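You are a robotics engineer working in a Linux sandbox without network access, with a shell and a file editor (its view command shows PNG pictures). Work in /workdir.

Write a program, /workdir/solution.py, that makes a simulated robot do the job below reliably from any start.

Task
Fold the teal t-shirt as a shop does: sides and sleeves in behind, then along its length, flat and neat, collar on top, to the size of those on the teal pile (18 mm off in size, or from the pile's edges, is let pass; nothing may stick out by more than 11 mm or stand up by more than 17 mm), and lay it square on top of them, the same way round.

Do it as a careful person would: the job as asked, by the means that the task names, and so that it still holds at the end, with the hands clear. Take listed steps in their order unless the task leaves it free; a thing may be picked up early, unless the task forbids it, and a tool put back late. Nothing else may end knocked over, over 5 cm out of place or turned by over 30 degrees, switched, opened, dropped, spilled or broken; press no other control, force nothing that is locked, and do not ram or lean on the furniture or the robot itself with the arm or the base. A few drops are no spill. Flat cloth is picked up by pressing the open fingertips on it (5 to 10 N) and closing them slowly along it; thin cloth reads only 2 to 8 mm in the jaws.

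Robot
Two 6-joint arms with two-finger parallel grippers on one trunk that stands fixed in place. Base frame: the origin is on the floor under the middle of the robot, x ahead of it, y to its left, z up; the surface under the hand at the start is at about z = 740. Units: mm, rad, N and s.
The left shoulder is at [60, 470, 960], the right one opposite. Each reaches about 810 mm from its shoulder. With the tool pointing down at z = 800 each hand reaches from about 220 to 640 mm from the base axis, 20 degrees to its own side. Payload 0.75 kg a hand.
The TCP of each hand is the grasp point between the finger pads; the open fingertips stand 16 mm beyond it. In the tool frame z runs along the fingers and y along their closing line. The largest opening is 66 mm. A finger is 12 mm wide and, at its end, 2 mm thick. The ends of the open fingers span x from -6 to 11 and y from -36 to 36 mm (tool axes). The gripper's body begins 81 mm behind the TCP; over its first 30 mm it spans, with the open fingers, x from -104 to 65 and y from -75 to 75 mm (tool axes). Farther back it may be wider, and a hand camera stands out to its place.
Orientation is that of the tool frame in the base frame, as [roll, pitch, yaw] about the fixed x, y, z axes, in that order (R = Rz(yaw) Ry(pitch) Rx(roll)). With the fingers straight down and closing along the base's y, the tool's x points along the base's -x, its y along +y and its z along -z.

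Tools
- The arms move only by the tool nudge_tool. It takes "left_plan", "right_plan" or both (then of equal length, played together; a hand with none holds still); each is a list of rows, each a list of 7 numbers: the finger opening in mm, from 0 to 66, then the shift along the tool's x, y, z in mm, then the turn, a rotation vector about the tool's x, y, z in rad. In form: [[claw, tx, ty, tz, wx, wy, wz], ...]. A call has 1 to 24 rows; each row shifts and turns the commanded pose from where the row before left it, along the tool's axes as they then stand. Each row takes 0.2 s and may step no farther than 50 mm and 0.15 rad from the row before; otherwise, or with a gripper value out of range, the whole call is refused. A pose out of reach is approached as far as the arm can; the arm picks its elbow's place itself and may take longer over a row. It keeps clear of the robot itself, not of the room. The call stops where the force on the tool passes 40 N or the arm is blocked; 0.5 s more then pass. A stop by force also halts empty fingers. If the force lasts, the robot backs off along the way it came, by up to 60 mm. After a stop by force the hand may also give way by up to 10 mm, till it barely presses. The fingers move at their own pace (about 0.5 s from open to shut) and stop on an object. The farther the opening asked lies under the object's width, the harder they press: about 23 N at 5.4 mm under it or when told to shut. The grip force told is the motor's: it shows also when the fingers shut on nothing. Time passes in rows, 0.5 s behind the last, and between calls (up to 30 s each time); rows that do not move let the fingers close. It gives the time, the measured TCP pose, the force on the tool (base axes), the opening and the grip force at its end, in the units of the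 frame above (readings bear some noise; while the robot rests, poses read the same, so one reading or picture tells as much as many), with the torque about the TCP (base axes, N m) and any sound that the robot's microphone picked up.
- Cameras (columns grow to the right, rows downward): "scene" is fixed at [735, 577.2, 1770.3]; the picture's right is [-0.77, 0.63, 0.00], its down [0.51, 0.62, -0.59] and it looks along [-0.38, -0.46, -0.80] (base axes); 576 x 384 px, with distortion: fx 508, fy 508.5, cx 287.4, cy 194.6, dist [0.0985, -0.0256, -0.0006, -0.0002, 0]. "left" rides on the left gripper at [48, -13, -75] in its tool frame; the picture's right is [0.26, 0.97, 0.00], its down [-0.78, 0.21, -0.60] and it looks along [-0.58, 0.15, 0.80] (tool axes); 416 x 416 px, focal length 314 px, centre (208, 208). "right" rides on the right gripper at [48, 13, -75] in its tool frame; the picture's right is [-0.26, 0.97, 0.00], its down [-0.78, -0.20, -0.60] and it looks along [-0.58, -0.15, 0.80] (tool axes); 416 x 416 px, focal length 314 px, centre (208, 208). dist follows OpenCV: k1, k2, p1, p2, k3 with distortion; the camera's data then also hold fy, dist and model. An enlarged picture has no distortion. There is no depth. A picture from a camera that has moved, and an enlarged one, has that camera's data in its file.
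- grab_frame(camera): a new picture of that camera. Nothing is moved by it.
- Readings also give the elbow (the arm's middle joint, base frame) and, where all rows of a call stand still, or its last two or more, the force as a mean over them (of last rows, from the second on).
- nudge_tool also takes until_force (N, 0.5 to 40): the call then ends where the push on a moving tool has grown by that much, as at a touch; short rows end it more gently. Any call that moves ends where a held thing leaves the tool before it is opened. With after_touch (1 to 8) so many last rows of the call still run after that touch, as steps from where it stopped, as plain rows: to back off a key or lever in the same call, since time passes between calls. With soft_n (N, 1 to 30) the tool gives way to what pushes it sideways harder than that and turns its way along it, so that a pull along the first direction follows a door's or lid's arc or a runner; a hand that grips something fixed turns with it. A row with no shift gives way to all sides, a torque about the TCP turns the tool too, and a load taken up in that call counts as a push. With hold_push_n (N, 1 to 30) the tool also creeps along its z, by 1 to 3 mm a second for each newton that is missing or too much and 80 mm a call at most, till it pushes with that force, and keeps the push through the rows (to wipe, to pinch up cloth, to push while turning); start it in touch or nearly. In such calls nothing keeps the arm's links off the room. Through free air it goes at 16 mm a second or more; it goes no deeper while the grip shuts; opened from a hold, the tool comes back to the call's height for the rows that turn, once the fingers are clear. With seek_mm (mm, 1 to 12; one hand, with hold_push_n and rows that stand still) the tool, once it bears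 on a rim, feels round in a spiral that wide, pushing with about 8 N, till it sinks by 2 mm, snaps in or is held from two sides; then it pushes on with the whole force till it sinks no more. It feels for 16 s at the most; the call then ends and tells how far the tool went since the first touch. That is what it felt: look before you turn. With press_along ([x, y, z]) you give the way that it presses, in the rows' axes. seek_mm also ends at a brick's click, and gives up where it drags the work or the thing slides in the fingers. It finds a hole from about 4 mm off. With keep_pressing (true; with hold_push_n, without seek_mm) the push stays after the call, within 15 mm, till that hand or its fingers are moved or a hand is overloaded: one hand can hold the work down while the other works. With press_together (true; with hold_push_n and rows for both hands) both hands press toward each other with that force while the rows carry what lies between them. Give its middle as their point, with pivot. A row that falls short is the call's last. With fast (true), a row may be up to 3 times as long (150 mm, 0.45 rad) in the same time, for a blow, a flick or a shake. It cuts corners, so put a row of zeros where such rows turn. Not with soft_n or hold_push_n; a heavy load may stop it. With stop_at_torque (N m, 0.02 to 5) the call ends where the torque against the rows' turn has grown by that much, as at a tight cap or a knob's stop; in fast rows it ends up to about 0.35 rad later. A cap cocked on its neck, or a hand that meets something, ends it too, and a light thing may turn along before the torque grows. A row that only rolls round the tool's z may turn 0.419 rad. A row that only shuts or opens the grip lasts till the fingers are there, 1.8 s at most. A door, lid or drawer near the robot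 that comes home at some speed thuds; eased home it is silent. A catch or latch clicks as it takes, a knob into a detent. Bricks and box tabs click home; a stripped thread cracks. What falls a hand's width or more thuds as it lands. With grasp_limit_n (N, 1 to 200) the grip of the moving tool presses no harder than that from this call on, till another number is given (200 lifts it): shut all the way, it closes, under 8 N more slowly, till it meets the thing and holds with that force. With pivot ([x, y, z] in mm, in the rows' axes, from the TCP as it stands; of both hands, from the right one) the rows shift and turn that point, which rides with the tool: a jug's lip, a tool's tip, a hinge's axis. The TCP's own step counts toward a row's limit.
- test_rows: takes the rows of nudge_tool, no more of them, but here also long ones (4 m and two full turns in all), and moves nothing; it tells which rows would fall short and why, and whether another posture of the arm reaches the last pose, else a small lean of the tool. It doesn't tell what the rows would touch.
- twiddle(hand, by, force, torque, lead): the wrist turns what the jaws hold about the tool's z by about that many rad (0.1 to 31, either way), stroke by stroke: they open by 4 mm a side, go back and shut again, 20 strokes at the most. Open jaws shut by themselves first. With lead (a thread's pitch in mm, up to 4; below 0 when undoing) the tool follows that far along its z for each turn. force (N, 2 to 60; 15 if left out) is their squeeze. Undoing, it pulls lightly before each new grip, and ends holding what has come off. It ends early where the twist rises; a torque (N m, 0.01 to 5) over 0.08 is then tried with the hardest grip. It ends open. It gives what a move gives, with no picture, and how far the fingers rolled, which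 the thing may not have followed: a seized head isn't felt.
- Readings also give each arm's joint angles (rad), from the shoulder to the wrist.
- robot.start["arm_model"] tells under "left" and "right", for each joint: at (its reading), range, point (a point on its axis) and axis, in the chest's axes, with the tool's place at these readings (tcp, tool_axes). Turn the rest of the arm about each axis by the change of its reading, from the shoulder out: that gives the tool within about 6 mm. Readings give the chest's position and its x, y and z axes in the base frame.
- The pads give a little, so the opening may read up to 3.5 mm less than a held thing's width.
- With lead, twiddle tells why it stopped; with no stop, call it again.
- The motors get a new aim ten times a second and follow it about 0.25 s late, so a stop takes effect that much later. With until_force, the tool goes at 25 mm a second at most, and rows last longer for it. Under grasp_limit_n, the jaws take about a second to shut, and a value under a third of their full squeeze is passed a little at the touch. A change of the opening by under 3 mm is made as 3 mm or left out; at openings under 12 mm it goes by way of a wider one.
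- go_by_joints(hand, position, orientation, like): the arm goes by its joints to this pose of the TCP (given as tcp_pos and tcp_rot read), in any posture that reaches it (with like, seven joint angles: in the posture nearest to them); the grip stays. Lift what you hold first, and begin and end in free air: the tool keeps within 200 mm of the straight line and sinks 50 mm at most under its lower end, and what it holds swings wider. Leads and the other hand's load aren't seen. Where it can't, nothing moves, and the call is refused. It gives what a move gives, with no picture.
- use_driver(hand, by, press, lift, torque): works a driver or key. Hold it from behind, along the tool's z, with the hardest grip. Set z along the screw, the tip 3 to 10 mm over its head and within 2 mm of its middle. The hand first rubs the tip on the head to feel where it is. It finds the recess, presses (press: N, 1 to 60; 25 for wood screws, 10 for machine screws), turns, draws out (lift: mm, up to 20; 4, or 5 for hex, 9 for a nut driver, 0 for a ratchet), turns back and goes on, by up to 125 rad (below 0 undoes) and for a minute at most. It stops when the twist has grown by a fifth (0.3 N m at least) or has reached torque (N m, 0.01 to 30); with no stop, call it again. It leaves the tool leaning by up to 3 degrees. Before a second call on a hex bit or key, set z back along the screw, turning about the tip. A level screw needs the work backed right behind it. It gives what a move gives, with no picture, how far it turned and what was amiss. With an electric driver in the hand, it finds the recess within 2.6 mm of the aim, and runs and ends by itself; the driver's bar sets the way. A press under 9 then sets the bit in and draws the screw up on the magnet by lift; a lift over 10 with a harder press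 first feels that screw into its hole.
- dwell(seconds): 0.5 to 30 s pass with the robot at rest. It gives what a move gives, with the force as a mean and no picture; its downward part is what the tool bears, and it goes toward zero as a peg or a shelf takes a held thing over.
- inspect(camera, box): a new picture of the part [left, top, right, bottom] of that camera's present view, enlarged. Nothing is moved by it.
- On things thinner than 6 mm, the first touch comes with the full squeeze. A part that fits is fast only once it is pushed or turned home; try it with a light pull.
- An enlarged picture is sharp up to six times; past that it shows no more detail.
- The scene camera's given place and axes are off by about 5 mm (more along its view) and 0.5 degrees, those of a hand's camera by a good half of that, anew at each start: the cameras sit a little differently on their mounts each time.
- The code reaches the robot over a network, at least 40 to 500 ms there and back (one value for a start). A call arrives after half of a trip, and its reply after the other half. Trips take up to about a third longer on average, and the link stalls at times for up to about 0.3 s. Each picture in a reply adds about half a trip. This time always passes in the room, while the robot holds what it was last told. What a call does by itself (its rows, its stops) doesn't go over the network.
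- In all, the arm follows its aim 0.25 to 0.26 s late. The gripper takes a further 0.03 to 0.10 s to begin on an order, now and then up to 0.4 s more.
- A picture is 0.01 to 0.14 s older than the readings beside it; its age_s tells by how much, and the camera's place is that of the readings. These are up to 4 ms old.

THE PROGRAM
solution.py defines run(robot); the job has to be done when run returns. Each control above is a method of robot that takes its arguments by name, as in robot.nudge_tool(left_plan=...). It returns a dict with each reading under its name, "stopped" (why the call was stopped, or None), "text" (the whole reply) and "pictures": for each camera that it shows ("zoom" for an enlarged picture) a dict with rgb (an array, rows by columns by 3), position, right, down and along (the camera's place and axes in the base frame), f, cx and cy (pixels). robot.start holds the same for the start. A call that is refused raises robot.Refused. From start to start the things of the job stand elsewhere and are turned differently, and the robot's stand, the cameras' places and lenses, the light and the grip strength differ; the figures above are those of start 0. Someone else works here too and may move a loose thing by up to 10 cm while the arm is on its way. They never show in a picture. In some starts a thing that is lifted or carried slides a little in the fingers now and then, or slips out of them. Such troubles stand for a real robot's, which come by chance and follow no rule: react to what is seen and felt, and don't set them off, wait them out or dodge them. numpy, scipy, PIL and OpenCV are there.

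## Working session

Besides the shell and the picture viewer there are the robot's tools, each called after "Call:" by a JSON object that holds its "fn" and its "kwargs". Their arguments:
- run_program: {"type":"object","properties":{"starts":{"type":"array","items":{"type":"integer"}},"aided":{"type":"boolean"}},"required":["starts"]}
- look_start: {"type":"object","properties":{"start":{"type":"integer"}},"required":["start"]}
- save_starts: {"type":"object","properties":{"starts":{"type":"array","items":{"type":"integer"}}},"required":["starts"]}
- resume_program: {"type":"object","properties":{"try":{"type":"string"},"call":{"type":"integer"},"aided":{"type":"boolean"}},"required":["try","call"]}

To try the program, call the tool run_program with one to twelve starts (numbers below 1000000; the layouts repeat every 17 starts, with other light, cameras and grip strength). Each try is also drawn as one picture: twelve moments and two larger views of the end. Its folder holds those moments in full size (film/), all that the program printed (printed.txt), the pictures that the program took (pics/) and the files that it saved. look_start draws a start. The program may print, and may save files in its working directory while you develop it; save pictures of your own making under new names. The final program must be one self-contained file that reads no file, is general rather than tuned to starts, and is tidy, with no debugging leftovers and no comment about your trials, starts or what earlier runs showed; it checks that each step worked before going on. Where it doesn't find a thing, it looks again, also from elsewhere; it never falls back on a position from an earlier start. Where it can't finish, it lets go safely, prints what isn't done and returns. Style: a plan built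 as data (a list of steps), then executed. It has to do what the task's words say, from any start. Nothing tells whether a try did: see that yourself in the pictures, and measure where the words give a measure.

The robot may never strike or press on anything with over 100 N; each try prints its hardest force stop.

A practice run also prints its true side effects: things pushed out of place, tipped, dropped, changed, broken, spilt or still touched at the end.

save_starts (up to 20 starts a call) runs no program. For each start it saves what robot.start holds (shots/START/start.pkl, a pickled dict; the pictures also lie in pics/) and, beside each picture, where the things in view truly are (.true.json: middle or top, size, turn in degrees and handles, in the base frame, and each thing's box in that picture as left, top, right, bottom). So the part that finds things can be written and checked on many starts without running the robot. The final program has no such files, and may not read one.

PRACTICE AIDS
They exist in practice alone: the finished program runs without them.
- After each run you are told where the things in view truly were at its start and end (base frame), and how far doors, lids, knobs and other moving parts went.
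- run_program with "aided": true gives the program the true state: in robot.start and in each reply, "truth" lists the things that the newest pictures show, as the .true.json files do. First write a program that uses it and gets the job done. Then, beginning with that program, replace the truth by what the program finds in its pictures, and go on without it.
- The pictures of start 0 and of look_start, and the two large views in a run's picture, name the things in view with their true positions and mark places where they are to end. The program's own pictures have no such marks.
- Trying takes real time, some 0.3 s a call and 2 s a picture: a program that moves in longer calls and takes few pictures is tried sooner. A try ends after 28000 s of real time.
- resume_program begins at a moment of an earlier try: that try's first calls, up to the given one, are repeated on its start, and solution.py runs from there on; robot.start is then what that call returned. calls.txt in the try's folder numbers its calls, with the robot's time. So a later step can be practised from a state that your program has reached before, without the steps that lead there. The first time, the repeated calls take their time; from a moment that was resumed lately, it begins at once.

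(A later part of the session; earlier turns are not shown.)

Call:
{"fn": "run_program", "kwargs": {"starts": [17,18,19,21,22,23,24,26,28,30,32,33], "aided": true}}

```text
start 17: the program ran to its end; ended at 393 s after 174 calls; force stops 0; side effects: none; picture: runs/019_start17/film.png
truly, at the start (base frame, mm): teal t-shirt middle [481.0, 137.0, 766.0], its own corners (two of the hem, then the upper outer ends) [[422.0, 136.0, 746.0], [464.0, 170.0, 742.0], [478.0, 102.0, 741.0], [534.0, 273.0, 747.0]], the middle of its top edge [533.0, 157.0, 742.0], 20% lying open; blue card box right front ear middle [332.0, 361.0, 741.0], turned to -0.0 degrees (shut 90.0, open 0.0); blue card box right side middle [433.0, 361.0, 741.0], turned to 0.0 degrees (shut 90.0, open 0.0); blue card box right back ear middle [532.0, 361.0, 741.0], turned to 0.0 degrees (shut 90.0, open 0.0); blue card box front wall middle [334.0, 480.0, 741.0], turned to -0.0 degrees (shut 90.0, open 0.0); blue card box wall top middle [308.0, 480.0, 741.0], turned to -0.0 degrees (shut 90.0, open 0.0); blue card box inner wall middle [283.0, 480.0, 741.0], turned to 0.0 degrees (shut 90.0, open 0.0); blue card box middle [433.0, 480.0, 741.0], turned -90.0 degrees; blue card box back wall middle [533.0, 480.0, 741.0], turned to -0.0 degrees (shut 90.0, open 0.0); blue card box right lid wing middle [629.0, 371.0, 741.0], turned to 0.0 degrees (shut 90.0, open 0.0)
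truly, at the end (base frame, mm): teal t-shirt middle [525.0, -541.0, 798.0], its own corners (two of the hem, then the upper outer ends) [[619.0, -551.0, 793.0], [613.0, -637.0, 791.0], [574.0, -541.0, 804.0], [581.0, -543.0, 790.0]], the middle of its top edge [632.0, -565.0, 784.0], 27% lying open; blue card box right front ear middle [333.0, 362.0, 742.0], turned to 0.6 degrees (shut 90.0, open 0.0); blue card box right side middle [435.0, 362.0, 742.0], turned to -0.0 degrees (shut 90.0, open 0.0); blue card box front wall middle [335.0, 481.0, 742.0], turned to 0.2 degrees (shut 90.0, open 0.0); blue card box wall top middle [310.0, 481.0, 742.0], turned to -0.0 degrees (shut 90.0, open 0.0); blue card box middle [435.0, 481.0, 742.0], turned -90.0 degrees; blue card box inner wall middle [284.0, 481.0, 742.0], turned to -0.0 degrees (shut 90.0, open 0.0); blue card box right back ear middle [534.0, 362.0, 742.0], turned to 0.4 degrees (shut 90.0, open 0.0); folded teal t-shirt middle [528.0, -531.0, 771.0], turned -97.0 degrees; blue card box back wall middle [534.0, 481.0, 742.0], turned to -0.0 degrees (shut 90.0, open 0.0); folded teal t-shirt middle [530.0, -531.0, 750.0], turned -94.0 degrees; blue card box right lid wing middle [631.0, 372.0, 742.0], turned to 0.0 degrees (shut 90.0, open 0.0); blue card box left front ear middle [333.0, 600.0, 742.0], turned to 0.3 degrees (shut 90.0, open 0.0); blue card box left side middle [434.0, 600.0, 742.0], turned to 0.4 degrees (shut 90.0, open 0.0); blue card box lid middle [628.0, 481.0, 742.0], turned to 0.0 degrees (shut 90.0, open 0.0)
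truly, parts that move: blue card box right front ear turns from 90 (shut) to 0 (open) degrees: -0 at the start, -0 to 0.6 on the way, 0.6 at the end; blue card box right side turns from 90 (shut) to 0 (open) degrees: 0 at the start, -0.1 to 0 on the way, -0 at the end; blue card box right back ear turns from 90 (shut) to 0 (open) degrees: 0 at the start, 0 to 0.4 on the way, 0.4 at the end; blue card box front wall turns from 90 (shut) to 0 (open) degrees: -0 at the start, -0 to 0.2 on the way, 0.2 at the end; blue card box wall top turns from 90 (shut) to 0 (open) degrees: -0 at the start, -0 to -0 on the way, -0 at the end; blue card box inner wall turns from 90 (shut) to 0 (open) degrees: 0 at the start, 0 to 0 on the way, -0 at the end; blue card box back wall turns from 90 (shut) to 0 (open) degrees: -0 at the start, -0 to -0 on the way, -0 at the end; blue card box right lid wing turns from 90 (shut) to 0 (open) degrees: 0 at the start, 0 to 0 on the way, 0 at the end

start 18: the program ran to its end; ended at 352 s after 160 calls; force stops 0; side effects: none; picture: runs/019_start18/film.png
truly, at the start (base frame, mm): teal t-shirt middle [368.0, -62.0, 766.0], its own corners (two of the hem, then the upper outer ends) [[322.0, -101.0, 746.0], [333.0, -48.0, 742.0], [387.0, -91.0, 741.0], [323.0, 77.0, 747.0]], the middle of its top edge [395.0, -14.0, 742.0], 20% lying open; blue card box right back ear middle [432.0, 261.0, 741.0], turned to 0.0 degrees (shut 90.0, open 0.0); blue card box right side middle [333.0, 261.0, 741.0], turned to 0.0 degrees (shut 90.0, open 0.0); blue card box right lid wing middle [529.0, 271.0, 741.0], turned to 0.0 degrees (shut 90.0, open 0.0); blue card box right front ear middle [232.0, 261.0, 741.0], turned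 to -0.0 degrees (shut 90.0, open 0.0); blue card box back wall middle [433.0, 380.0, 741.0], turned to -0.0 degrees (shut 90.0, open 0.0); blue card box middle [333.0, 380.0, 741.0], turned -90.0 degrees; blue card box lid middle [527.0, 380.0, 741.0], turned to 0.0 degrees (shut 90.0, open 0.0); blue card box front wall middle [234.0, 380.0, 741.0], turned to -0.0 degrees (shut 90.0, open 0.0); blue card box wall top middle [208.0, 380.0, 741.0], turned to -0.0 degrees (shut 90.0, open 0.0); blue card box inner wall middle [183.0, 380.0, 741.0], turned to 0.0 degrees (shut 90.0, open 0.0); blue card box lid flap middle [616.0, 380.0, 741.0], turned to 0.0 degrees (shut 90.0, open 0.0); blue card box left back ear middle [432.0, 499.0, 741.0], turned to 0.0 degrees (shut 90.0, open 0.0); blue card box left side middle [333.0, 499.0, 741.0], turned to 0.0 degrees (shut 90.0, open 0.0); blue card box left lid wing middle [529.0, 489.0, 741.0], turned to 0.0 degrees (shut 90.0, open 0.0); box leaflet middle [747.0, 380.0, 873.0], turned -90.0 degrees
truly, at the end (base frame, mm): teal t-shirt middle [448.0, -527.0, 794.0], its own corners (two of the hem, then the upper outer ends) [[506.0, -379.0, 787.0], [563.0, -539.0, 786.0], [530.0, -512.0, 801.0], [485.0, -488.0, 790.0]], the middle of its top edge [555.0, -483.0, 783.0], 30% lying open; blue card box middle [333.0, 380.0, 742.0], turned -90.0 degrees; blue card box right side middle [333.0, 261.0, 742.0], turned to 0.0 degrees (shut 90.0, open 0.0); blue card box back wall middle [433.0, 380.0, 742.0], turned to -0.0 degrees (shut 90.0, open 0.0); blue card box right back ear middle [432.0, 261.0, 742.0], turned to 0.0 degrees (shut 90.0, open 0.0); blue card box front wall middle [234.0, 380.0, 741.0], turned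 to 0.0 degrees (shut 90.0, open 0.0); blue card box right front ear middle [232.0, 261.0, 742.0], turned to 0.0 degrees (shut 90.0, open 0.0); blue card box wall top middle [208.0, 380.0, 741.0], turned to 0.0 degrees (shut 90.0, open 0.0); blue card box left side middle [333.0, 499.0, 742.0], turned to 0.0 degrees (shut 90.0, open 0.0); blue card box lid middle [527.0, 380.0, 741.0], turned to 0.0 degrees (shut 90.0, open 0.0); blue card box left back ear middle [432.0, 499.0, 742.0], turned to 0.0 degrees (shut 90.0, open 0.0); blue card box inner wall middle [183.0, 380.0, 741.0], turned to 0.0 degrees (shut 90.0, open 0.0); blue card box right lid wing middle [529.0, 271.0, 742.0], turned to 0.1 degrees (shut 90.0, open 0.0); blue card box left front ear middle [232.0, 499.0, 742.0], turned to 0.0 degrees (shut 90.0, open 0.0); cased cassette middle [450.0, 571.0, 775.0], turned 0.0 degrees; blue card box left lid wing middle [529.0, 489.0, 742.0], turned to 0.1 degrees (shut 90.0, open 0.0)
truly, parts that move: blue card box right back ear turns from 90 (shut) to 0 (open) degrees: 0 at the start, 0 to 0 on the way, 0 at the end; blue card box right side turns from 90 (shut) to 0 (open) degrees: 0 at the start, 0 to 0 on the way, 0 at the end; blue card box right lid wing turns from 90 (shut) to 0 (open) degrees: 0 at the start, 0 to 0.1 on the way, 0.1 at the end; blue card box right front ear turns from 90 (shut) to 0 (open) degrees: -0 at the start, -0 to -0 on the way, 0 at the end; blue card box back wall turns from 90 (shut) to 0 (open) degrees: -0 at the start, -0 to -0 on the way, -0 at the end; blue card box lid turns from 90 (shut) to 0 (open) degrees: 0 at the start, 0 to 0 on the way, 0 at the end; blue card box front wall turns from 90 (shut) to 0 (open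) degrees: -0 at the start, -0 to -0 on the way, 0 at the end; blue card box wall top turns from 90 (shut) to 0 (open) degrees: -0 at the start, -0 to -0 on the way, 0 at the end

start 19: the program ran to its end; ended at 330 s after 148 calls; force stops 0; side effects: none; picture: runs/019_start19/film.png
truly, at the start (base frame, mm): teal t-shirt middle [354.0, 35.0, 766.0], its own corners (two of the hem, then the upper outer ends) [[295.0, 24.0, 746.0], [331.0, 65.0, 742.0], [357.0, 0.0, 741.0], [383.0, 178.0, 747.0]], the middle of its top edge [401.0, 64.0, 742.0], 20% lying open; blue card box right back ear middle [432.0, 361.0, 741.0], turned to 0.0 degrees (shut 90.0, open 0.0); blue card box back wall middle [433.0, 480.0, 741.0], turned to -0.0 degrees (shut 90.0, open 0.0); blue card box right side middle [333.0, 361.0, 741.0], turned to 0.0 degrees (shut 90.0, open 0.0); blue card box right lid wing middle [529.0, 371.0, 741.0], turned to 0.0 degrees (shut 90.0, open 0.0); blue card box middle [333.0, 480.0, 741.0], turned -90.0 degrees; blue card box lid middle [527.0, 480.0, 741.0], turned to 0.0 degrees (shut 90.0, open 0.0); blue card box lid flap middle [616.0, 480.0, 741.0], turned to 0.0 degrees (shut 90.0, open 0.0); blue card box left back ear middle [432.0, 599.0, 741.0], turned to 0.0 degrees (shut 90.0, open 0.0); blue card box left lid wing middle [529.0, 589.0, 741.0], turned to 0.0 degrees (shut 90.0, open 0.0); blue card box left side middle [333.0, 599.0, 741.0], turned to 0.0 degrees (shut 90.0, open 0.0); box leaflet middle [747.0, 480.0, 873.0], turned -90.0 degrees; cased cassette middle [450.0, 671.0, 775.0], turned 0.0 degrees
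truly, at the end (base frame, mm): teal t-shirt middle [458.0, -449.0, 797.0], its own corners (two of the hem, then the upper outer ends) [[532.0, -325.0, 790.0], [569.0, -453.0, 784.0], [515.0, -419.0, 800.0], [507.0, -419.0, 790.0]], the middle of its top edge [571.0, -421.0, 782.0], 28% lying open; blue card box right side middle [336.0, 360.0, 742.0], turned to -0.1 degrees (shut 90.0, open 0.0); blue card box right back ear middle [435.0, 362.0, 742.0], turned to -0.0 degrees (shut 90.0, open 0.0); folded teal t-shirt middle [455.0, -453.0, 771.0], turned -70.0 degrees; blue card box right front ear middle [234.0, 359.0, 742.0], turned to -0.0 degrees (shut 90.0, open 0.0); folded teal t-shirt middle [469.0, -445.0, 750.0], turned -70.0 degrees; blue card box middle [335.0, 479.0, 742.0], turned -89.0 degrees; blue card box back wall middle [434.0, 481.0, 742.0], turned to -0.0 degrees (shut 90.0, open 0.0); blue card box right lid wing middle [532.0, 373.0, 742.0], turned to 0.1 degrees (shut 90.0, open 0.0); blue card box front wall middle [235.0, 478.0, 742.0], turned to -0.0 degrees (shut 90.0, open 0.0); blue card box wall top middle [209.0, 478.0, 742.0], turned to -0.0 degrees (shut 90.0, open 0.0); blue card box lid middle [528.0, 482.0, 742.0], turned to 0.0 degrees (shut 90.0, open 0.0); blue card box inner wall middle [184.0, 478.0, 742.0], turned to -0.0 degrees (shut 90.0, open 0.0); blue card box left back ear middle [432.0, 600.0, 742.0], turned to 0.4 degrees (shut 90.0, open 0.0); blue card box lid flap middle [617.0, 483.0, 742.0], turned to 0.0 degrees (shut 90.0, open 0.0); blue card box left lid wing middle [530.0, 591.0, 742.0], turned to 0.1 degrees (shut 90.0, open 0.0)
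truly, parts that move: blue card box right back ear turns from 90 (shut) to 0 (open) degrees: 0 at the start, 0 to 0 on the way, -0 at the end; blue card box back wall turns from 90 (shut) to 0 (open) degrees: -0 at the start, -0 to -0 on the way, -0 at the end; blue card box right side turns from 90 (shut) to 0 (open) degrees: 0 at the start, -0.1 to 0 on the way, -0.1 at the end; blue card box right lid wing turns from 90 (shut) to 0 (open) degrees: 0 at the start, 0 to 0.1 on the way, 0.1 at the end; blue card box lid turns from 90 (shut) to 0 (open) degrees: 0 at the start, 0 to 0 on the way, 0 at the end; blue card box lid flap turns from 90 (shut) to 0 (open) degrees: 0 at the start, 0 to 0 on the way, 0 at the end; blue card box left back ear turns from 90 (shut) to 0 (open) degrees: 0 at the start, 0 to 0.4 on the way, 0.4 at the end; blue card box left lid wing turns from 90 (shut) to 0 (open) degrees: 0 at the start, 0 to 0.1 on the way, 0.1 at the end

start 21: the program ran to its end; ended at 380 s after 174 calls; force stops 2, the hardest at 40 N; side effects: merch pile was pushed out of place; picture: runs/019_start21/film.png
truly, at the start (base frame, mm): teal t-shirt middle [352.0, -45.0, 766.0], its own corners (two of the hem, then the upper outer ends) [[296.0, -65.0, 746.0], [325.0, -20.0, 742.0], [360.0, -79.0, 741.0], [358.0, 101.0, 747.0]], the middle of its top edge [394.0, -9.0, 742.0], 21% lying open; blue card box right front ear middle [232.0, 261.0, 741.0], turned to -0.0 degrees (shut 90.0, open 0.0); blue card box right side middle [333.0, 261.0, 741.0], turned to 0.0 degrees (shut 90.0, open 0.0); blue card box right back ear middle [432.0, 261.0, 741.0], turned to 0.0 degrees (shut 90.0, open 0.0); blue card box front wall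 middle [234.0, 380.0, 741.0], turned to -0.0 degrees (shut 90.0, open 0.0); blue card box wall top middle [208.0, 380.0, 741.0], turned to -0.0 degrees (shut 90.0, open 0.0); blue card box middle [333.0, 380.0, 741.0], turned -90.0 degrees; blue card box inner wall middle [183.0, 380.0, 741.0], turned to 0.0 degrees (shut 90.0, open 0.0); blue card box right lid wing middle [529.0, 271.0, 741.0], turned to 0.0 degrees (shut 90.0, open 0.0); blue card box back wall middle [433.0, 380.0, 741.0], turned to -0.0 degrees (shut 90.0, open 0.0)
truly, at the end (base frame, mm): teal t-shirt middle [367.0, -661.0, 797.0], its own corners (two of the hem, then the upper outer ends) [[465.0, -556.0, 785.0], [488.0, -699.0, 794.0], [393.0, -654.0, 789.0], [420.0, -629.0, 802.0]], the middle of its top edge [469.0, -628.0, 788.0], 27% lying open; blue card box middle [333.0, 380.0, 742.0], turned -90.0 degrees; blue card box right side middle [333.0, 261.0, 742.0], turned to 0.1 degrees (shut 90.0, open 0.0); blue card box back wall middle [433.0, 380.0, 742.0], turned to -0.0 degrees (shut 90.0, open 0.0); blue card box front wall middle [234.0, 380.0, 742.0], turned to 0.0 degrees (shut 90.0, open 0.0); blue card box right front ear middle [232.0, 261.0, 742.0], turned to 0.0 degrees (shut 90.0, open 0.0); blue card box wall top middle [208.0, 380.0, 742.0], turned to -0.0 degrees (shut 90.0, open 0.0); blue card box left side middle [333.0, 499.0, 742.0], turned to 0.0 degrees (shut 90.0, open 0.0); blue card box lid middle [527.0, 380.0, 741.0], turned to 0.0 degrees (shut 90.0, open 0.0); blue card box right lid wing middle [529.0, 271.0, 742.0], turned to 0.1 degrees (shut 90.0, open 0.0); blue card box inner wall middle [183.0, 380.0, 742.0], turned to -0.0 degrees (shut 90.0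, open 0.0); blue card box left back ear middle [432.0, 499.0, 742.0], turned to 0.0 degrees (shut 90.0, open 0.0); blue card box left front ear middle [232.0, 499.0, 742.0], turned to 0.0 degrees (shut 90.0, open 0.0); blue card box left lid wing middle [529.0, 489.0, 742.0], turned to 0.0 degrees (shut 90.0, open 0.0); blue card box lid flap middle [616.0, 380.0, 741.0], turned to -0.0 degrees (shut 90.0, open 0.0); folded teal t-shirt middle [356.0, -607.0, 750.0], turned -64.0 degrees
truly, parts that move: blue card box right front ear turns from 90 (shut) to 0 (open) degrees: -0 at the start, -0 to -0 on the way, 0 at the end; blue card box right side turns from 90 (shut) to 0 (open) degrees: 0 at the start, 0 to 0.1 on the way, 0.1 at the end; blue card box right back ear turns from 90 (shut) to 0 (open) degrees: 0 at the start, 0 to 0.1 on the way, 0.1 at the end; blue card box front wall turns from 90 (shut) to 0 (open) degrees: -0 at the start, -0 to -0 on the way, 0 at the end; blue card box wall top turns from 90 (shut) to 0 (open) degrees: -0 at the start, -0 to -0 on the way, -0 at the end; blue card box inner wall turns from 90 (shut) to 0 (open) degrees: 0 at the start, 0 to 0 on the way, -0 at the end; blue card box right lid wing turns from 90 (shut) to 0 (open) degrees: 0 at the start, 0 to 0.1 on the way, 0.1 at the end; blue card box back wall turns from 90 (shut) to 0 (open) degrees: -0 at the start, -0 to -0 on the way, -0 at the end
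while sliding the pile: stopped in row 4 (right hand): the force on the tool passed its limit at 40 N (the readings are from after the stop); the commanded pose is now the measured one
while sliding the pile: stopped in row 6 (right hand): the force on the tool passed its limit at 40 N (the readings are from after the stop); the commanded pose is now the measured one

start 22: the program ran to its end; ended at 495 s after 238 calls; force stops 6, the hardest at 46 N; side effects: none; picture: runs/019_start22/film.png
truly, at the start (base frame, mm): teal t-shirt middle [439.0, -117.0, 766.0], its own corners (two of the hem, then the upper outer ends) [[381.0, -133.0, 746.0], [413.0, -90.0, 742.0], [444.0, -152.0, 741.0], [457.0, 28.0, 747.0]], the middle of its top edge [484.0, -85.0, 742.0], 20% lying open; blue card box right side middle [383.0, 211.0, 741.0], turned to 0.0 degrees (shut 90.0, open 0.0); blue card box right front ear middle [281.0, 211.0, 741.0], turned to -0.0 degrees (shut 90.0, open 0.0); blue card box right back ear middle [482.0, 211.0, 741.0], turned to 0.0 degrees (shut 90.0, open 0.0); blue card box middle [383.0, 330.0, 741.0], turned -90.0 degrees; blue card box front wall middle [284.0, 330.0, 741.0], turned to -0.0 degrees (shut 90.0, open 0.0); blue card box wall top middle [258.0, 330.0, 741.0], turned to -0.0 degrees (shut 90.0, open 0.0); blue card box inner wall middle [233.0, 330.0, 741.0], turned to 0.0 degrees (shut 90.0, open 0.0); blue card box right lid wing middle [579.0, 221.0, 741.0], turned to 0.0 degrees (shut 90.0, open 0.0); blue card box back wall middle [482.0, 330.0, 741.0], turned to -0.0 degrees (shut 90.0, open 0.0); blue card box lid middle [576.0, 330.0, 741.0], turned to 0.0 degrees (shut 90.0, open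 0.0); blue card box left side middle [383.0, 449.0, 741.0], turned to 0.0 degrees (shut 90.0, open 0.0); blue card box left front ear middle [281.0, 449.0, 741.0], turned to -0.0 degrees (shut 90.0, open 0.0); blue card box left back ear middle [482.0, 449.0, 741.0], turned to 0.0 degrees (shut 90.0, open 0.0)
truly, at the end (base frame, mm): teal t-shirt middle [379.0, -656.0, 792.0], its own corners (two of the hem, then the upper outer ends) [[473.0, -636.0, 791.0], [486.0, -694.0, 795.0], [411.0, -682.0, 799.0], [442.0, -640.0, 794.0]], the middle of its top edge [484.0, -672.0, 789.0], 25% lying open; blue card box middle [383.0, 330.0, 741.0], turned -90.0 degrees; blue card box front wall middle [284.0, 330.0, 741.0], turned to -0.0 degrees (shut 90.0, open 0.0); blue card box wall top middle [258.0, 330.0, 742.0], turned to 0.5 degrees (shut 90.0, open 0.0); blue card box left side middle [383.0, 449.0, 742.0], turned to 0.1 degrees (shut 90.0, open 0.0); blue card box inner wall middle [233.0, 330.0, 742.0], turned to -0.0 degrees (shut 90.0, open 0.0); blue card box right side middle [383.0, 211.0, 742.0], turned to 0.0 degrees (shut 90.0, open 0.0); blue card box back wall middle [482.0, 330.0, 742.0], turned to 0.0 degrees (shut 90.0, open 0.0); blue card box left front ear middle [281.0, 449.0, 742.0], turned to 0.0 degrees (shut 90.0, open 0.0); blue card box right front ear middle [282.0, 211.0, 742.0], turned to 0.0 degrees (shut 90.0, open 0.0); blue card box left back ear middle [482.0, 449.0, 742.0], turned to 0.1 degrees (shut 90.0, open 0.0); blue card box right back ear middle [482.0, 211.0, 742.0], turned to 0.1 degrees (shut 90.0, open 0.0); cased cassette middle [500.0, 522.0, 775.0], turned 0.0 degrees; memory stick pack middle [370.0, 535.0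, 748.0], turned -6.0 degrees; badge tin middle [270.0, 535.0, 749.0], turned -78.0 degrees; blue card box lid middle [576.0, 330.0, 742.0], turned to -0.0 degrees (shut 90.0, open 0.0)
truly, parts that move: blue card box right side turns from 90 (shut) to 0 (open) degrees: 0 at the start, 0 to 0.1 on the way, 0 at the end; blue card box right front ear turns from 90 (shut) to 0 (open) degrees: -0 at the start, -0 to -0 on the way, 0 at the end; blue card box right back ear turns from 90 (shut) to 0 (open) degrees: 0 at the start, 0 to 0.1 on the way, 0.1 at the end; blue card box front wall turns from 90 (shut) to 0 (open) degrees: -0 at the start, -0.1 to -0 on the way, -0 at the end; blue card box wall top turns from 90 (shut) to 0 (open) degrees: -0 at the start, -0 to 0.5 on the way, 0.5 at the end; blue card box inner wall turns from 90 (shut) to 0 (open) degrees: 0 at the start, 0 to 0 on the way, -0 at the end; blue card box right lid wing turns from 90 (shut) to 0 (open) degrees: 0 at the start, 0 to 0 on the way, -0 at the end; blue card box back wall turns from 90 (shut) to 0 (open) degrees: -0 at the start, -0 to -0 on the way, 0 at the end
while sliding the pile: stopped in row 5 (right hand): the force on the tool passed its limit at 40 N (the readings are from after the stop); the commanded pose is now the measured one
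while sliding the pile: stopped in row 4 (right hand): the force on the tool passed its limit at 40 N (the readings are from after the stop); the commanded pose is now the measured one
while sliding the pile: stopped in row 3 (right hand): the force on the tool passed its limit at 40 N (the readings are from after the stop); the commanded pose is now the measured one
while sliding the pile: stopped in row 4 (right hand): the force on the tool passed its limit at 40 N (the readings are from after the stop); the commanded pose is now the measured one
while sliding the pile: stopped in row 1 (right hand): the force on the tool passed its limit at 40 N (the readings are from after the stop); the commanded pose is now the measured one
while sliding the pile: stopped in row 2 (right hand): the force on the tool passed its limit at 46 N (the readings are from after the stop); the commanded pose is now the measured one

start 23: the program ran to its end; ended at 379 s after 166 calls; force stops 0; side effects: merch pile was pushed out of place; picture: runs/019_start23/film.png
truly, at the start (base frame, mm): teal t-shirt middle [393.0, -25.0, 766.0], its own corners (two of the hem, then the upper outer ends) [[346.0, -60.0, 746.0], [360.0, -8.0, 742.0], [411.0, -55.0, 741.0], [357.0, 117.0, 747.0]], the middle of its top edge [423.0, 22.0, 742.0], 20% lying open; blue card box right side middle [383.0, 211.0, 741.0], turned to 0.0 degrees (shut 90.0, open 0.0); blue card box right front ear middle [282.0, 211.0, 741.0], turned to -0.0 degrees (shut 90.0, open 0.0); blue card box right back ear middle [482.0, 211.0, 741.0], turned to 0.0 degrees (shut 90.0, open 0.0); blue card box middle [383.0, 330.0, 741.0], turned -90.0 degrees; blue card box front wall middle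 [284.0, 330.0, 741.0], turned to -0.0 degrees (shut 90.0, open 0.0); blue card box right lid wing middle [579.0, 221.0, 741.0], turned to 0.0 degrees (shut 90.0, open 0.0); blue card box back wall middle [483.0, 330.0, 741.0], turned to -0.0 degrees (shut 90.0, open 0.0); blue card box lid middle [577.0, 330.0, 741.0], turned to 0.0 degrees (shut 90.0, open 0.0)
truly, at the end (base frame, mm): teal t-shirt middle [525.0, -666.0, 792.0], its own corners (two of the hem, then the upper outer ends) [[593.0, -549.0, 786.0], [628.0, -660.0, 784.0], [585.0, -653.0, 799.0], [560.0, -629.0, 803.0]], the middle of its top edge [632.0, -615.0, 786.0], 28% lying open; blue card box middle [383.0, 330.0, 741.0], turned -90.0 degrees; blue card box front wall middle [284.0, 330.0, 741.0], turned to -0.0 degrees (shut 90.0, open 0.0); blue card box wall top middle [258.0, 330.0, 742.0], turned to 0.4 degrees (shut 90.0, open 0.0); blue card box inner wall middle [233.0, 330.0, 742.0], turned to -0.0 degrees (shut 90.0, open 0.0); blue card box left side middle [383.0, 449.0, 742.0], turned to 0.1 degrees (shut 90.0, open 0.0); blue card box right front ear middle [282.0, 211.0, 742.0], turned to 0.0 degrees (shut 90.0, open 0.0); blue card box back wall middle [483.0, 330.0, 742.0], turned to 0.0 degrees (shut 90.0, open 0.0); blue card box left front ear middle [282.0, 449.0, 742.0], turned to 0.0 degrees (shut 90.0, open 0.0); blue card box right back ear middle [482.0, 211.0, 742.0], turned to 0.1 degrees (shut 90.0, open 0.0); blue card box left back ear middle [482.0, 449.0, 742.0], turned to 0.1 degrees (shut 90.0, open 0.0); blue card box lid middle [577.0, 330.0, 742.0], turned to -0.0 degrees (shut 90.0, open 0.0); blue card box right lid wing middle [580.0, 221.0, 742.0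], turned to -0.0 degrees (shut 90.0, open 0.0); blue card box left lid wing middle [580.0, 439.0, 742.0], turned to 0.0 degrees (shut 90.0, open 0.0); folded teal t-shirt middle [481.0, -603.0, 773.0], turned -57.0 degrees; blue card box lid flap middle [666.0, 330.0, 741.0], turned to 0.0 degrees (shut 90.0, open 0.0)
truly, parts that move: blue card box right side turns from 90 (shut) to 0 (open) degrees: 0 at the start, 0 to 0.1 on the way, 0.1 at the end; blue card box right front ear turns from 90 (shut) to 0 (open) degrees: -0 at the start, -0 to -0 on the way, 0 at the end; blue card box right back ear turns from 90 (shut) to 0 (open) degrees: 0 at the start, 0 to 0.1 on the way, 0.1 at the end; blue card box front wall turns from 90 (shut) to 0 (open) degrees: -0 at the start, -0.1 to -0 on the way, -0 at the end; blue card box right lid wing turns from 90 (shut) to 0 (open) degrees: 0 at the start, 0 to 0 on the way, -0 at the end; blue card box back wall turns from 90 (shut) to 0 (open) degrees: -0 at the start, -0 to -0 on the way, 0 at the end; blue card box lid turns from 90 (shut) to 0 (open) degrees: 0 at the start, 0 to 0 on the way, -0 at the end; blue card box wall top turns from 90 (shut) to 0 (open) degrees: -0 at the start, -0 to 0.4 on the way, 0.4 at the end

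start 24: the program ran to its end; ended at 308 s after 131 calls; force stops 0; side effects: merch pile was pushed out of place; merch tee is still touched; picture: runs/019_start24/film.png
truly, at the start (base frame, mm): teal t-shirt middle [523.0, 88.0, 766.0], its own corners (two of the hem, then the upper outer ends) [[463.0, 86.0, 746.0], [504.0, 120.0, 742.0], [520.0, 53.0, 741.0], [573.0, 225.0, 747.0]], the middle of its top edge [574.0, 110.0, 742.0], 20% lying open; blue card box right side middle [433.0, 411.0, 741.0], turned to 0.0 degrees (shut 90.0, open 0.0); blue card box right back ear middle [532.0, 411.0, 741.0], turned to 0.0 degrees (shut 90.0, open 0.0); blue card box right front ear middle [332.0, 411.0, 741.0], turned to -0.0 degrees (shut 90.0, open 0.0); blue card box middle [433.0, 530.0, 741.0], turned -90.0 degrees; blue card box front wall middle [334.0, 530.0, 741.0], turned to -0.0 degrees (shut 90.0, open 0.0); blue card box back wall middle [533.0, 530.0, 741.0], turned to -0.0 degrees (shut 90.0, open 0.0); blue card box right lid wing middle [629.0, 421.0, 741.0], turned to 0.0 degrees (shut 90.0, open 0.0); blue card box wall top middle [308.0, 530.0, 741.0], turned to -0.0 degrees (shut 90.0, open 0.0); blue card box inner wall middle [283.0, 530.0, 741.0], turned to 0.0 degrees (shut 90.0, open 0.0); blue card box lid middle [627.0, 530.0, 741.0], turned to 0.0 degrees (shut 90.0, open 0.0); blue card box left side middle [433.0, 649.0, 741.0], turned to 0.0 degrees (shut 90.0, open 0.0); folded teal t-shirt middle [401.0, -412.0, 771.0], turned -104.0 degrees
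truly, at the end (base frame, mm): teal t-shirt middle [464.0, -261.0, 840.0], its own corners (two of the hem, then the upper outer ends) [[500.0, -234.0, 784.0], [515.0, -313.0, 783.0], [467.0, -256.0, 795.0], [464.0, -267.0, 788.0]], the middle of its top edge [542.0, -266.0, 743.0], 15% lying open; folded teal t-shirt middle [398.0, -285.0, 771.0], turned -77.0 degrees; folded teal t-shirt middle [412.0, -288.0, 750.0], turned -80.0 degrees
truly, parts that move: blue card box right side turns from 90 (shut) to 0 (open) degrees: 0 at the start, 0 to 0 on the way, 0 at the end; blue card box right back ear turns from 90 (shut) to 0 (open) degrees: 0 at the start, 0 to 0 on the way, 0 at the end; blue card box right front ear turns from 90 (shut) to 0 (open) degrees: -0 at the start, -0 to -0 on the way, -0 at the end; blue card box front wall turns from 90 (shut) to 0 (open) degrees: -0 at the start, -0 to -0 on the way, -0 at the end; blue card box back wall turns from 90 (shut) to 0 (open) degrees: -0 at the start, -0 to -0 on the way, -0 at the end; blue card box right lid wing turns from 90 (shut) to 0 (open) degrees: 0 at the start, 0 to 0 on the way, 0 at the end; blue card box wall top turns from 90 (shut) to 0 (open) degrees: -0 at the start, -0 to -0 on the way, -0 at the end; blue card box inner wall turns from 90 (shut) to 0 (open) degrees: 0 at the start, 0 to 0 on the way, 0 at the end
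fold the shirt along its length onto the pile: a hand fell short of its aim

start 26: the program ran to its end; ended at 394 s after 168 calls; force stops 0; side effects: none; picture: runs/019_start26/film.png
truly, at the start (base frame, mm): teal t-shirt middle [423.0, 117.0, 766.0], its own corners (two of the hem, then the upper outer ends) [[365.0, 104.0, 746.0], [399.0, 146.0, 742.0], [428.0, 83.0, 741.0], [446.0, 262.0, 747.0]], the middle of its top edge [469.0, 149.0, 742.0], 20% lying open; blue card box right front ear middle [332.0, 361.0, 741.0], turned to -0.0 degrees (shut 90.0, open 0.0); blue card box right side middle [433.0, 361.0, 741.0], turned to 0.0 degrees (shut 90.0, open 0.0); blue card box front wall middle [334.0, 480.0, 741.0], turned to -0.0 degrees (shut 90.0, open 0.0); blue card box right back ear middle [532.0, 361.0, 741.0], turned to 0.0 degrees (shut 90.0, open 0.0); blue card box wall top middle [308.0, 480.0, 741.0], turned to -0.0 degrees (shut 90.0, open 0.0); blue card box inner wall middle [283.0, 480.0, 741.0], turned to 0.0 degrees (shut 90.0, open 0.0); blue card box middle [433.0, 480.0, 741.0], turned -90.0 degrees; blue card box back wall middle [533.0, 480.0, 741.0], turned to -0.0 degrees (shut 90.0, open 0.0)
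truly, at the end (base frame, mm): teal t-shirt middle [506.0, -540.0, 797.0], its own corners (two of the hem, then the upper outer ends) [[615.0, -515.0, 791.0], [596.0, -630.0, 794.0], [565.0, -541.0, 799.0], [584.0, -532.0, 785.0]], the middle of its top edge [615.0, -560.0, 783.0], 28% lying open; blue card box right front ear middle [332.0, 361.0, 742.0], turned to 0.5 degrees (shut 90.0, open 0.0); blue card box right side middle [433.0, 361.0, 742.0], turned to -0.1 degrees (shut 90.0, open 0.0); blue card box front wall middle [334.0, 480.0, 742.0], turned to 0.1 degrees (shut 90.0, open 0.0); blue card box wall top middle [308.0, 480.0, 742.0], turned to -0.0 degrees (shut 90.0, open 0.0); blue card box inner wall middle [283.0, 480.0, 742.0], turned to -0.0 degrees (shut 90.0, open 0.0); blue card box middle [433.0, 480.0, 742.0], turned -90.0 degrees; blue card box right back ear middle [532.0, 361.0, 742.0], turned to 0.3 degrees (shut 90.0, open 0.0); folded teal t-shirt middle [506.0, -533.0, 771.0], turned -90.0 degrees; blue card box back wall middle [533.0, 480.0, 742.0], turned to 0.1 degrees (shut 90.0, open 0.0); folded teal t-shirt middle [512.0, -530.0, 750.0], turned -88.0 degrees; blue card box right lid wing middle [630.0, 371.0, 742.0], turned to -0.0 degrees (shut 90.0, open 0.0); blue card box lid middle [627.0, 480.0, 742.0], turned to -0.1 degrees (shut 90.0, open 0.0)
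truly, parts that move: blue card box right front ear turns from 90 (shut) to 0 (open) degrees: -0 at the start, -0 to 0.5 on the way, 0.5 at the end; blue card box right side turns from 90 (shut) to 0 (open) degrees: 0 at the start, -0.1 to 0 on the way, -0.1 at the end; blue card box front wall turns from 90 (shut) to 0 (open) degrees: -0 at the start, -0 to 0.1 on the way, 0.1 at the end; blue card box right back ear turns from 90 (shut) to 0 (open) degrees: 0 at the start, 0 to 0.3 on the way, 0.3 at the end; blue card box wall top turns from 90 (shut) to 0 (open) degrees: -0 at the start, -0 to -0 on the way, -0 at the end; blue card box inner wall turns from 90 (shut) to 0 (open) degrees: 0 at the start, 0 to 0 on the way, -0 at the end; blue card box back wall turns from 90 (shut) to 0 (open) degrees: -0 at the start, -0 to 0.1 on the way, 0.1 at the end; blue card box right lid wing turns from 90 (shut) to 0 (open) degrees: 0 at the start, 0 to 0 on the way, -0 at the end

start 28: the program ran to its end; ended at 475 s after 226 calls; force stops 5, the hardest at 42 N; side effects: merch pile was pushed out of place; picture: runs/019_start28/film.png
truly, at the start (base frame, mm): teal t-shirt middle [432.0, 64.0, 766.0], its own corners (two of the hem, then the upper outer ends) [[372.0, 61.0, 746.0], [413.0, 96.0, 742.0], [429.0, 29.0, 741.0], [481.0, 202.0, 747.0]], the middle of its top edge [482.0, 86.0, 742.0], 20% lying open; blue card box right side middle [433.0, 361.0, 741.0], turned to 0.0 degrees (shut 90.0, open 0.0); blue card box right front ear middle [331.0, 361.0, 741.0], turned to -0.0 degrees (shut 90.0, open 0.0); blue card box right back ear middle [532.0, 361.0, 741.0], turned to 0.0 degrees (shut 90.0, open 0.0); blue card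 box middle [433.0, 480.0, 741.0], turned -90.0 degrees; blue card box front wall middle [334.0, 480.0, 741.0], turned to -0.0 degrees (shut 90.0, open 0.0); blue card box wall top middle [308.0, 480.0, 741.0], turned to -0.0 degrees (shut 90.0, open 0.0); folded teal t-shirt middle [449.0, -387.0, 771.0], turned -114.0 degrees; blue card box right lid wing middle [629.0, 371.0, 741.0], turned to 0.0 degrees (shut 90.0, open 0.0); blue card box inner wall middle [283.0, 480.0, 741.0], turned to 0.0 degrees (shut 90.0, open 0.0); blue card box back wall middle [532.0, 480.0, 741.0], turned to -0.0 degrees (shut 90.0, open 0.0); folded teal t-shirt middle [459.0, -382.0, 750.0], turned -116.0 degrees; blue card box lid middle [626.0, 480.0, 741.0], turned to 0.0 degrees (shut 90.0, open 0.0)
truly, at the end (base frame, mm): teal t-shirt middle [389.0, -439.0, 800.0], its own corners (two of the hem, then the upper outer ends) [[494.0, -428.0, 792.0], [446.0, -491.0, 796.0], [453.0, -447.0, 796.0], [459.0, -400.0, 806.0]], the middle of its top edge [493.0, -460.0, 793.0], 24% lying open; blue card box right front ear middle [331.0, 361.0, 742.0], turned to 0.5 degrees (shut 90.0, open 0.0); blue card box right side middle [433.0, 361.0, 742.0], turned to -0.0 degrees (shut 90.0, open 0.0); blue card box front wall middle [334.0, 480.0, 742.0], turned to 0.2 degrees (shut 90.0, open 0.0); blue card box middle [433.0, 480.0, 742.0], turned -90.0 degrees; blue card box wall top middle [308.0, 480.0, 742.0], turned to -0.0 degrees (shut 90.0, open 0.0); blue card box inner wall middle [283.0, 480.0, 742.0], turned to -0.0 degrees (shut 90.0, open 0.0); blue card box right back ear middle [532.0, 361.0, 742.0], turned to 0.3 degrees (shut 90.0, open 0.0); folded teal t-shirt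 middle [407.0, -431.0, 771.0], turned -106.0 degrees; blue card box back wall middle [533.0, 480.0, 742.0], turned to 0.6 degrees (shut 90.0, open 0.0); folded teal t-shirt middle [416.0, -446.0, 750.0], turned -106.0 degrees; blue card box right lid wing middle [629.0, 371.0, 742.0], turned to 0.0 degrees (shut 90.0, open 0.0); blue card box lid middle [627.0, 480.0, 742.0], turned to -0.8 degrees (shut 90.0, open 0.0)
truly, parts that move: blue card box right side turns from 90 (shut) to 0 (open) degrees: 0 at the start, -0.1 to 0 on the way, -0 at the end; blue card box right front ear turns from 90 (shut) to 0 (open) degrees: -0 at the start, -0 to 0.5 on the way, 0.5 at the end; blue card box right back ear turns from 90 (shut) to 0 (open) degrees: 0 at the start, 0 to 0.3 on the way, 0.3 at the end; blue card box front wall turns from 90 (shut) to 0 (open) degrees: -0 at the start, -0 to 0.2 on the way, 0.2 at the end; blue card box wall top turns from 90 (shut) to 0 (open) degrees: -0 at the start, -0 to -0 on the way, -0 at the end; blue card box right lid wing turns from 90 (shut) to 0 (open) degrees: 0 at the start, 0 to 0 on the way, 0 at the end; blue card box inner wall turns from 90 (shut) to 0 (open) degrees: 0 at the start, 0 to 0 on the way, -0 at the end; blue card box back wall turns from 90 (shut) to 0 (open) degrees: -0 at the start, -0 to 0.6 on the way, 0.6 at the end
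while sliding the pile: stopped in row 4 (right hand): the force on the tool passed its limit at 42 N (the readings are from after the stop); the commanded pose is now the measured one
while sliding the pile: stopped in row 3 (right hand): the force on the tool passed its limit at 40 N (the readings are from after the stop); the commanded pose is now the measured one
while sliding the pile: stopped in row 7 (right hand): the force on the tool passed its limit at 41 N (the readings are from after the stop); the commanded pose is now the measured one
while sliding the pile: stopped in row 4 (right hand): the force on the tool passed its limit at 40 N (the readings are from after the stop); the commanded pose is now the measured one
while sliding the pile: stopped in row 4 (right hand): the force on the tool passed its limit at 40 N (the readings are from after the stop); the commanded pose is now the measured one
slide the pile back: the pile is not back in its place

start 30: the program ran to its end; ended at 364 s after 173 calls; force stops 0; side effects: none; picture: runs/019_start30/film.png
truly, at the start (base frame, mm): teal t-shirt middle [475.0, 42.0, 766.0], its own corners (two of the hem, then the upper outer ends) [[434.0, -2.0, 746.0], [439.0, 52.0, 742.0], [497.0, 15.0, 741.0], [414.0, 174.0, 747.0]], the middle of its top edge [495.0, 93.0, 742.0], 20% lying open; blue card box right side middle [383.0, 311.0, 741.0], turned to 0.0 degrees (shut 90.0, open 0.0); blue card box right back ear middle [482.0, 311.0, 741.0], turned to 0.0 degrees (shut 90.0, open 0.0); blue card box middle [383.0, 430.0, 741.0], turned -90.0 degrees; blue card box back wall middle [483.0, 430.0, 741.0], turned to -0.0 degrees (shut 90.0, open 0.0); blue card box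 right lid wing middle [579.0, 321.0, 741.0], turned to 0.0 degrees (shut 90.0, open 0.0); blue card box lid middle [577.0, 430.0, 741.0], turned to 0.0 degrees (shut 90.0, open 0.0); blue card box left back ear middle [482.0, 549.0, 741.0], turned to 0.0 degrees (shut 90.0, open 0.0); blue card box left side middle [383.0, 549.0, 741.0], turned to 0.0 degrees (shut 90.0, open 0.0); blue card box lid flap middle [666.0, 430.0, 741.0], turned to 0.0 degrees (shut 90.0, open 0.0); blue card box left lid wing middle [579.0, 539.0, 741.0], turned to 0.0 degrees (shut 90.0, open 0.0); box leaflet middle [797.0, 430.0, 873.0], turned -90.0 degrees
truly, at the end (base frame, mm): teal t-shirt middle [453.0, -567.0, 796.0], its own corners (two of the hem, then the upper outer ends) [[587.0, -558.0, 788.0], [499.0, -674.0, 787.0], [490.0, -602.0, 798.0], [490.0, -597.0, 795.0]], the middle of its top edge [567.0, -595.0, 784.0], 27% lying open; blue card box right front ear middle [283.0, 311.0, 742.0], turned to 0.0 degrees (shut 90.0, open 0.0); blue card box middle [384.0, 431.0, 741.0], turned -90.0 degrees; blue card box front wall middle [285.0, 430.0, 742.0], turned to 0.1 degrees (shut 90.0, open 0.0); blue card box right back ear middle [483.0, 312.0, 742.0], turned to 0.1 degrees (shut 90.0, open 0.0); blue card box wall top middle [259.0, 430.0, 742.0], turned to -0.0 degrees (shut 90.0, open 0.0); blue card box inner wall middle [234.0, 430.0, 742.0], turned to -0.0 degrees (shut 90.0, open 0.0); blue card box back wall middle [483.0, 431.0, 742.0], turned to 0.0 degrees (shut 90.0, open 0.0); blue card box right lid wing middle [581.0, 323.0, 742.0], turned to 0.0 degrees (shut 90.0, open 0.0); blue card box lid middle [577.0, 432.0, 742.0], turned to -0.0 degrees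 (shut 90.0, open 0.0); folded teal t-shirt middle [456.0, -574.0, 771.0], turned -109.0 degrees; folded teal t-shirt middle [468.0, -590.0, 750.0], turned -107.0 degrees
truly, parts that move: blue card box right side turns from 90 (shut) to 0 (open) degrees: 0 at the start, 0 to 0.1 on the way, 0.1 at the end; blue card box right back ear turns from 90 (shut) to 0 (open) degrees: 0 at the start, -0.1 to 0.2 on the way, 0.1 at the end; blue card box back wall turns from 90 (shut) to 0 (open) degrees: -0 at the start, -0.1 to 0.1 on the way, 0 at the end; blue card box right lid wing turns from 90 (shut) to 0 (open) degrees: 0 at the start, 0 to 0 on the way, 0 at the end; blue card box lid turns from 90 (shut) to 0 (open) degrees: 0 at the start, 0 to 0 on the way, -0 at the end; blue card box left back ear turns from 90 (shut) to 0 (open) degrees: 0 at the start, 0 to 0 on the way, 0 at the end; blue card box left side turns from 90 (shut) to 0 (open) degrees: 0 at the start, 0 to 0 on the way, 0 at the end; blue card box lid flap turns from 90 (shut) to 0 (open) degrees: 0 at the start, 0 to 0 on the way, 0 at the end

start 32: the program ran to its end; ended at 368 s after 175 calls; force stops 1, the hardest at 40 N; side effects: none; picture: runs/019_start32/film.png
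truly, at the start (base frame, mm): teal t-shirt middle [490.0, -160.0, 766.0], its own corners (two of the hem, then the upper outer ends) [[438.0, -190.0, 746.0], [458.0, -140.0, 742.0], [504.0, -192.0, 741.0], [470.0, -16.0, 747.0]], the middle of its top edge [525.0, -117.0, 742.0], 21% lying open; blue card box right front ear middle [332.0, 161.0, 741.0], turned to -0.0 degrees (shut 90.0, open 0.0); blue card box right side middle [433.0, 161.0, 741.0], turned to 0.0 degrees (shut 90.0, open 0.0); blue card box front wall middle [334.0, 280.0, 741.0], turned to -0.0 degrees (shut 90.0, open 0.0); blue card box wall top middle [308.0, 280.0, 741.0], turned to -0.0 degrees (shut 90.0, open 0.0); blue card box inner wall middle [283.0, 280.0, 741.0], turned to 0.0 degrees (shut 90.0, open 0.0); blue card box right back ear middle [532.0, 161.0, 741.0], turned to 0.0 degrees (shut 90.0, open 0.0); blue card box middle [433.0, 280.0, 741.0], turned -90.0 degrees; blue card box back wall middle [533.0, 280.0, 741.0], turned to -0.0 degrees (shut 90.0, open 0.0); blue card box right lid wing middle [629.0, 171.0, 741.0], turned to 0.0 degrees (shut 90.0, open 0.0); blue card box left front ear middle [332.0, 399.0, 741.0], turned to -0.0 degrees (shut 90.0, open 0.0); blue card box left side middle [433.0, 399.0, 741.0], turned to 0.0 degrees (shut 90.0, open 0.0); blue card box lid middle [627.0, 280.0, 741.0], turned to 0.0 degrees (shut 90.0, open 0.0)
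truly, at the end (base frame, mm): teal t-shirt middle [528.0, -698.0, 796.0], its own corners (two of the hem, then the upper outer ends) [[670.0, -644.0, 798.0], [604.0, -793.0, 793.0], [572.0, -708.0, 786.0], [651.0, -678.0, 787.0]], the middle of its top edge [622.0, -757.0, 793.0], 27% lying open; blue card box front wall middle [339.0, 280.0, 742.0], turned to 0.0 degrees (shut 90.0, open 0.0); blue card box wall top middle [313.0, 280.0, 742.0], turned to -0.0 degrees (shut 90.0, open 0.0); blue card box left front ear middle [337.0, 399.0, 742.0], turned to 0.7 degrees (shut 90.0, open 0.0); blue card box inner wall middle [288.0, 280.0, 742.0], turned to 0.2 degrees (shut 90.0, open 0.0); blue card box middle [439.0, 280.0, 742.0], turned -90.0 degrees; blue card box left side middle [439.0, 399.0, 742.0], turned to 0.1 degrees (shut 90.0, open 0.0); badge tin middle [320.0, 485.0, 749.0], turned -78.0 degrees; memory stick pack middle [420.0, 485.0, 748.0], turned -6.0 degrees; blue card box right front ear middle [337.0, 161.0, 742.0], turned to 0.0 degrees (shut 90.0, open 0.0); blue card box right side middle [438.0, 160.0, 742.0], turned to -0.2 degrees (shut 90.0, open 0.0); blue card box back wall middle [538.0, 280.0, 742.0], turned to -0.0 degrees (shut 90.0, open 0.0); blue card box left back ear middle [537.0, 398.0, 742.0], turned to 0.1 degrees (shut 90.0, open 0.0); cased cassette middle [550.0, 471.0, 775.0], turned 0.0 degrees; blue card box right back ear middle [537.0, 161.0, 742.0], turned to 0.6 degrees (shut 90.0, open 0.0); blue card box lid middle [632.0, 279.0, 742.0], turned to 0.0 degrees (shut 90.0, open 0.0)
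truly, parts that move: blue card box right front ear turns from 90 (shut) to 0 (open) degrees: -0 at the start, -0.4 to 0.2 on the way, 0 at the end; blue card box right side turns from 90 (shut) to 0 (open) degrees: 0 at the start, -0.4 to 0 on the way, -0.2 at the end; blue card box front wall turns from 90 (shut) to 0 (open) degrees: -0 at the start, -0.2 to 0.4 on the way, 0 at the end; blue card box wall top turns from 90 (shut) to 0 (open) degrees: -0 at the start, -0 to 0.6 on the way, -0 at the end; blue card box inner wall turns from 90 (shut) to 0 (open) degrees: 0 at the start, 0 to 0.4 on the way, 0.2 at the end; blue card box right back ear turns from 90 (shut) to 0 (open) degrees: 0 at the start, 0 to 0.7 on the way, 0.6 at the end; blue card box back wall turns from 90 (shut) to 0 (open) degrees: -0 at the start, -0.2 to -0 on the way, -0 at the end; blue card box right lid wing turns from 90 (shut) to 0 (open) degrees: 0 at the start, 0 to 0.1 on the way, 0.1 at the end

start 33: the program ran to its end; ended at 351 s after 159 calls; force stops 0; side effects: none; picture: runs/019_start33/film.png
truly, at the start (base frame, mm): teal t-shirt middle [544.0, 92.0, 766.0], its own corners (two of the hem, then the upper outer ends) [[484.0, 89.0, 746.0], [525.0, 124.0, 742.0], [542.0, 57.0, 741.0], [592.0, 230.0, 747.0]], the middle of its top edge [594.0, 114.0, 742.0], 20% lying open; blue card box right front ear middle [332.0, 361.0, 741.0], turned to -0.0 degrees (shut 90.0, open 0.0); blue card box right side middle [433.0, 361.0, 741.0], turned to 0.0 degrees (shut 90.0, open 0.0); blue card box right back ear middle [532.0, 361.0, 741.0], turned to 0.0 degrees (shut 90.0, open 0.0); blue card box front wall middle [334.0, 480.0, 741.0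], turned to -0.0 degrees (shut 90.0, open 0.0); blue card box wall top middle [308.0, 480.0, 741.0], turned to -0.0 degrees (shut 90.0, open 0.0); blue card box inner wall middle [283.0, 480.0, 741.0], turned to 0.0 degrees (shut 90.0, open 0.0); blue card box middle [433.0, 480.0, 741.0], turned -90.0 degrees
truly, at the end (base frame, mm): teal t-shirt middle [481.0, -510.0, 796.0], its own corners (two of the hem, then the upper outer ends) [[564.0, -445.0, 792.0], [588.0, -511.0, 791.0], [530.0, -498.0, 791.0], [523.0, -481.0, 804.0]], the middle of its top edge [587.0, -461.0, 782.0], 29% lying open; blue card box right front ear middle [334.0, 360.0, 742.0], turned to 0.6 degrees (shut 90.0, open 0.0); blue card box right side middle [436.0, 361.0, 742.0], turned to -0.0 degrees (shut 90.0, open 0.0); blue card box front wall middle [336.0, 479.0, 742.0], turned to 0.1 degrees (shut 90.0, open 0.0); blue card box wall top middle [310.0, 479.0, 742.0], turned to -0.0 degrees (shut 90.0, open 0.0); folded teal t-shirt middle [480.0, -508.0, 771.0], turned -64.0 degrees; blue card box inner wall middle [284.0, 479.0, 742.0], turned to -0.0 degrees (shut 90.0, open 0.0); blue card box middle [435.0, 480.0, 742.0], turned -90.0 degrees; blue card box right back ear middle [534.0, 362.0, 742.0], turned to 0.4 degrees (shut 90.0, open 0.0); folded teal t-shirt middle [489.0, -503.0, 750.0], turned -64.0 degrees; blue card box back wall middle [534.0, 481.0, 742.0], turned to 0.2 degrees (shut 90.0, open 0.0); blue card box left front ear middle [332.0, 598.0, 742.0], turned to 0.2 degrees (shut 90.0, open 0.0); blue card box right lid wing middle [632.0, 372.0, 742.0], turned to -0.0 degrees (shut 90.0, open 0.0); blue card box left side middle [434.0, 599.0, 742.0],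 turned to 0.4 degrees (shut 90.0, open 0.0); blue card box lid middle [628.0, 481.0, 742.0], turned to -0.3 degrees (shut 90.0, open 0.0)
truly, parts that move: blue card box right front ear turns from 90 (shut) to 0 (open) degrees: -0 at the start, -0 to 0.7 on the way, 0.6 at the end; blue card box right side turns from 90 (shut) to 0 (open) degrees: 0 at the start, -0.1 to 0 on the way, -0 at the end; blue card box right back ear turns from 90 (shut) to 0 (open) degrees: 0 at the start, 0 to 0.4 on the way, 0.4 at the end; blue card box front wall turns from 90 (shut) to 0 (open) degrees: -0 at the start, -0 to 0.1 on the way, 0.1 at the end; blue card box wall top turns from 90 (shut) to 0 (open) degrees: -0 at the start, -0 to -0 on the way, -0 at the end; blue card box inner wall turns from 90 (shut) to 0 (open) degrees: 0 at the start, 0 to 0 on the way, -0 at the end; blue card box back wall turns from 90 (shut) to 0 (open) degrees: -0 at the start, -0 to 0.2 on the way, 0.2 at the end; blue card box right lid wing turns from 90 (shut) to 0 (open) degrees: 0 at the start, 0 to 0 on the way, -0 at the end
```

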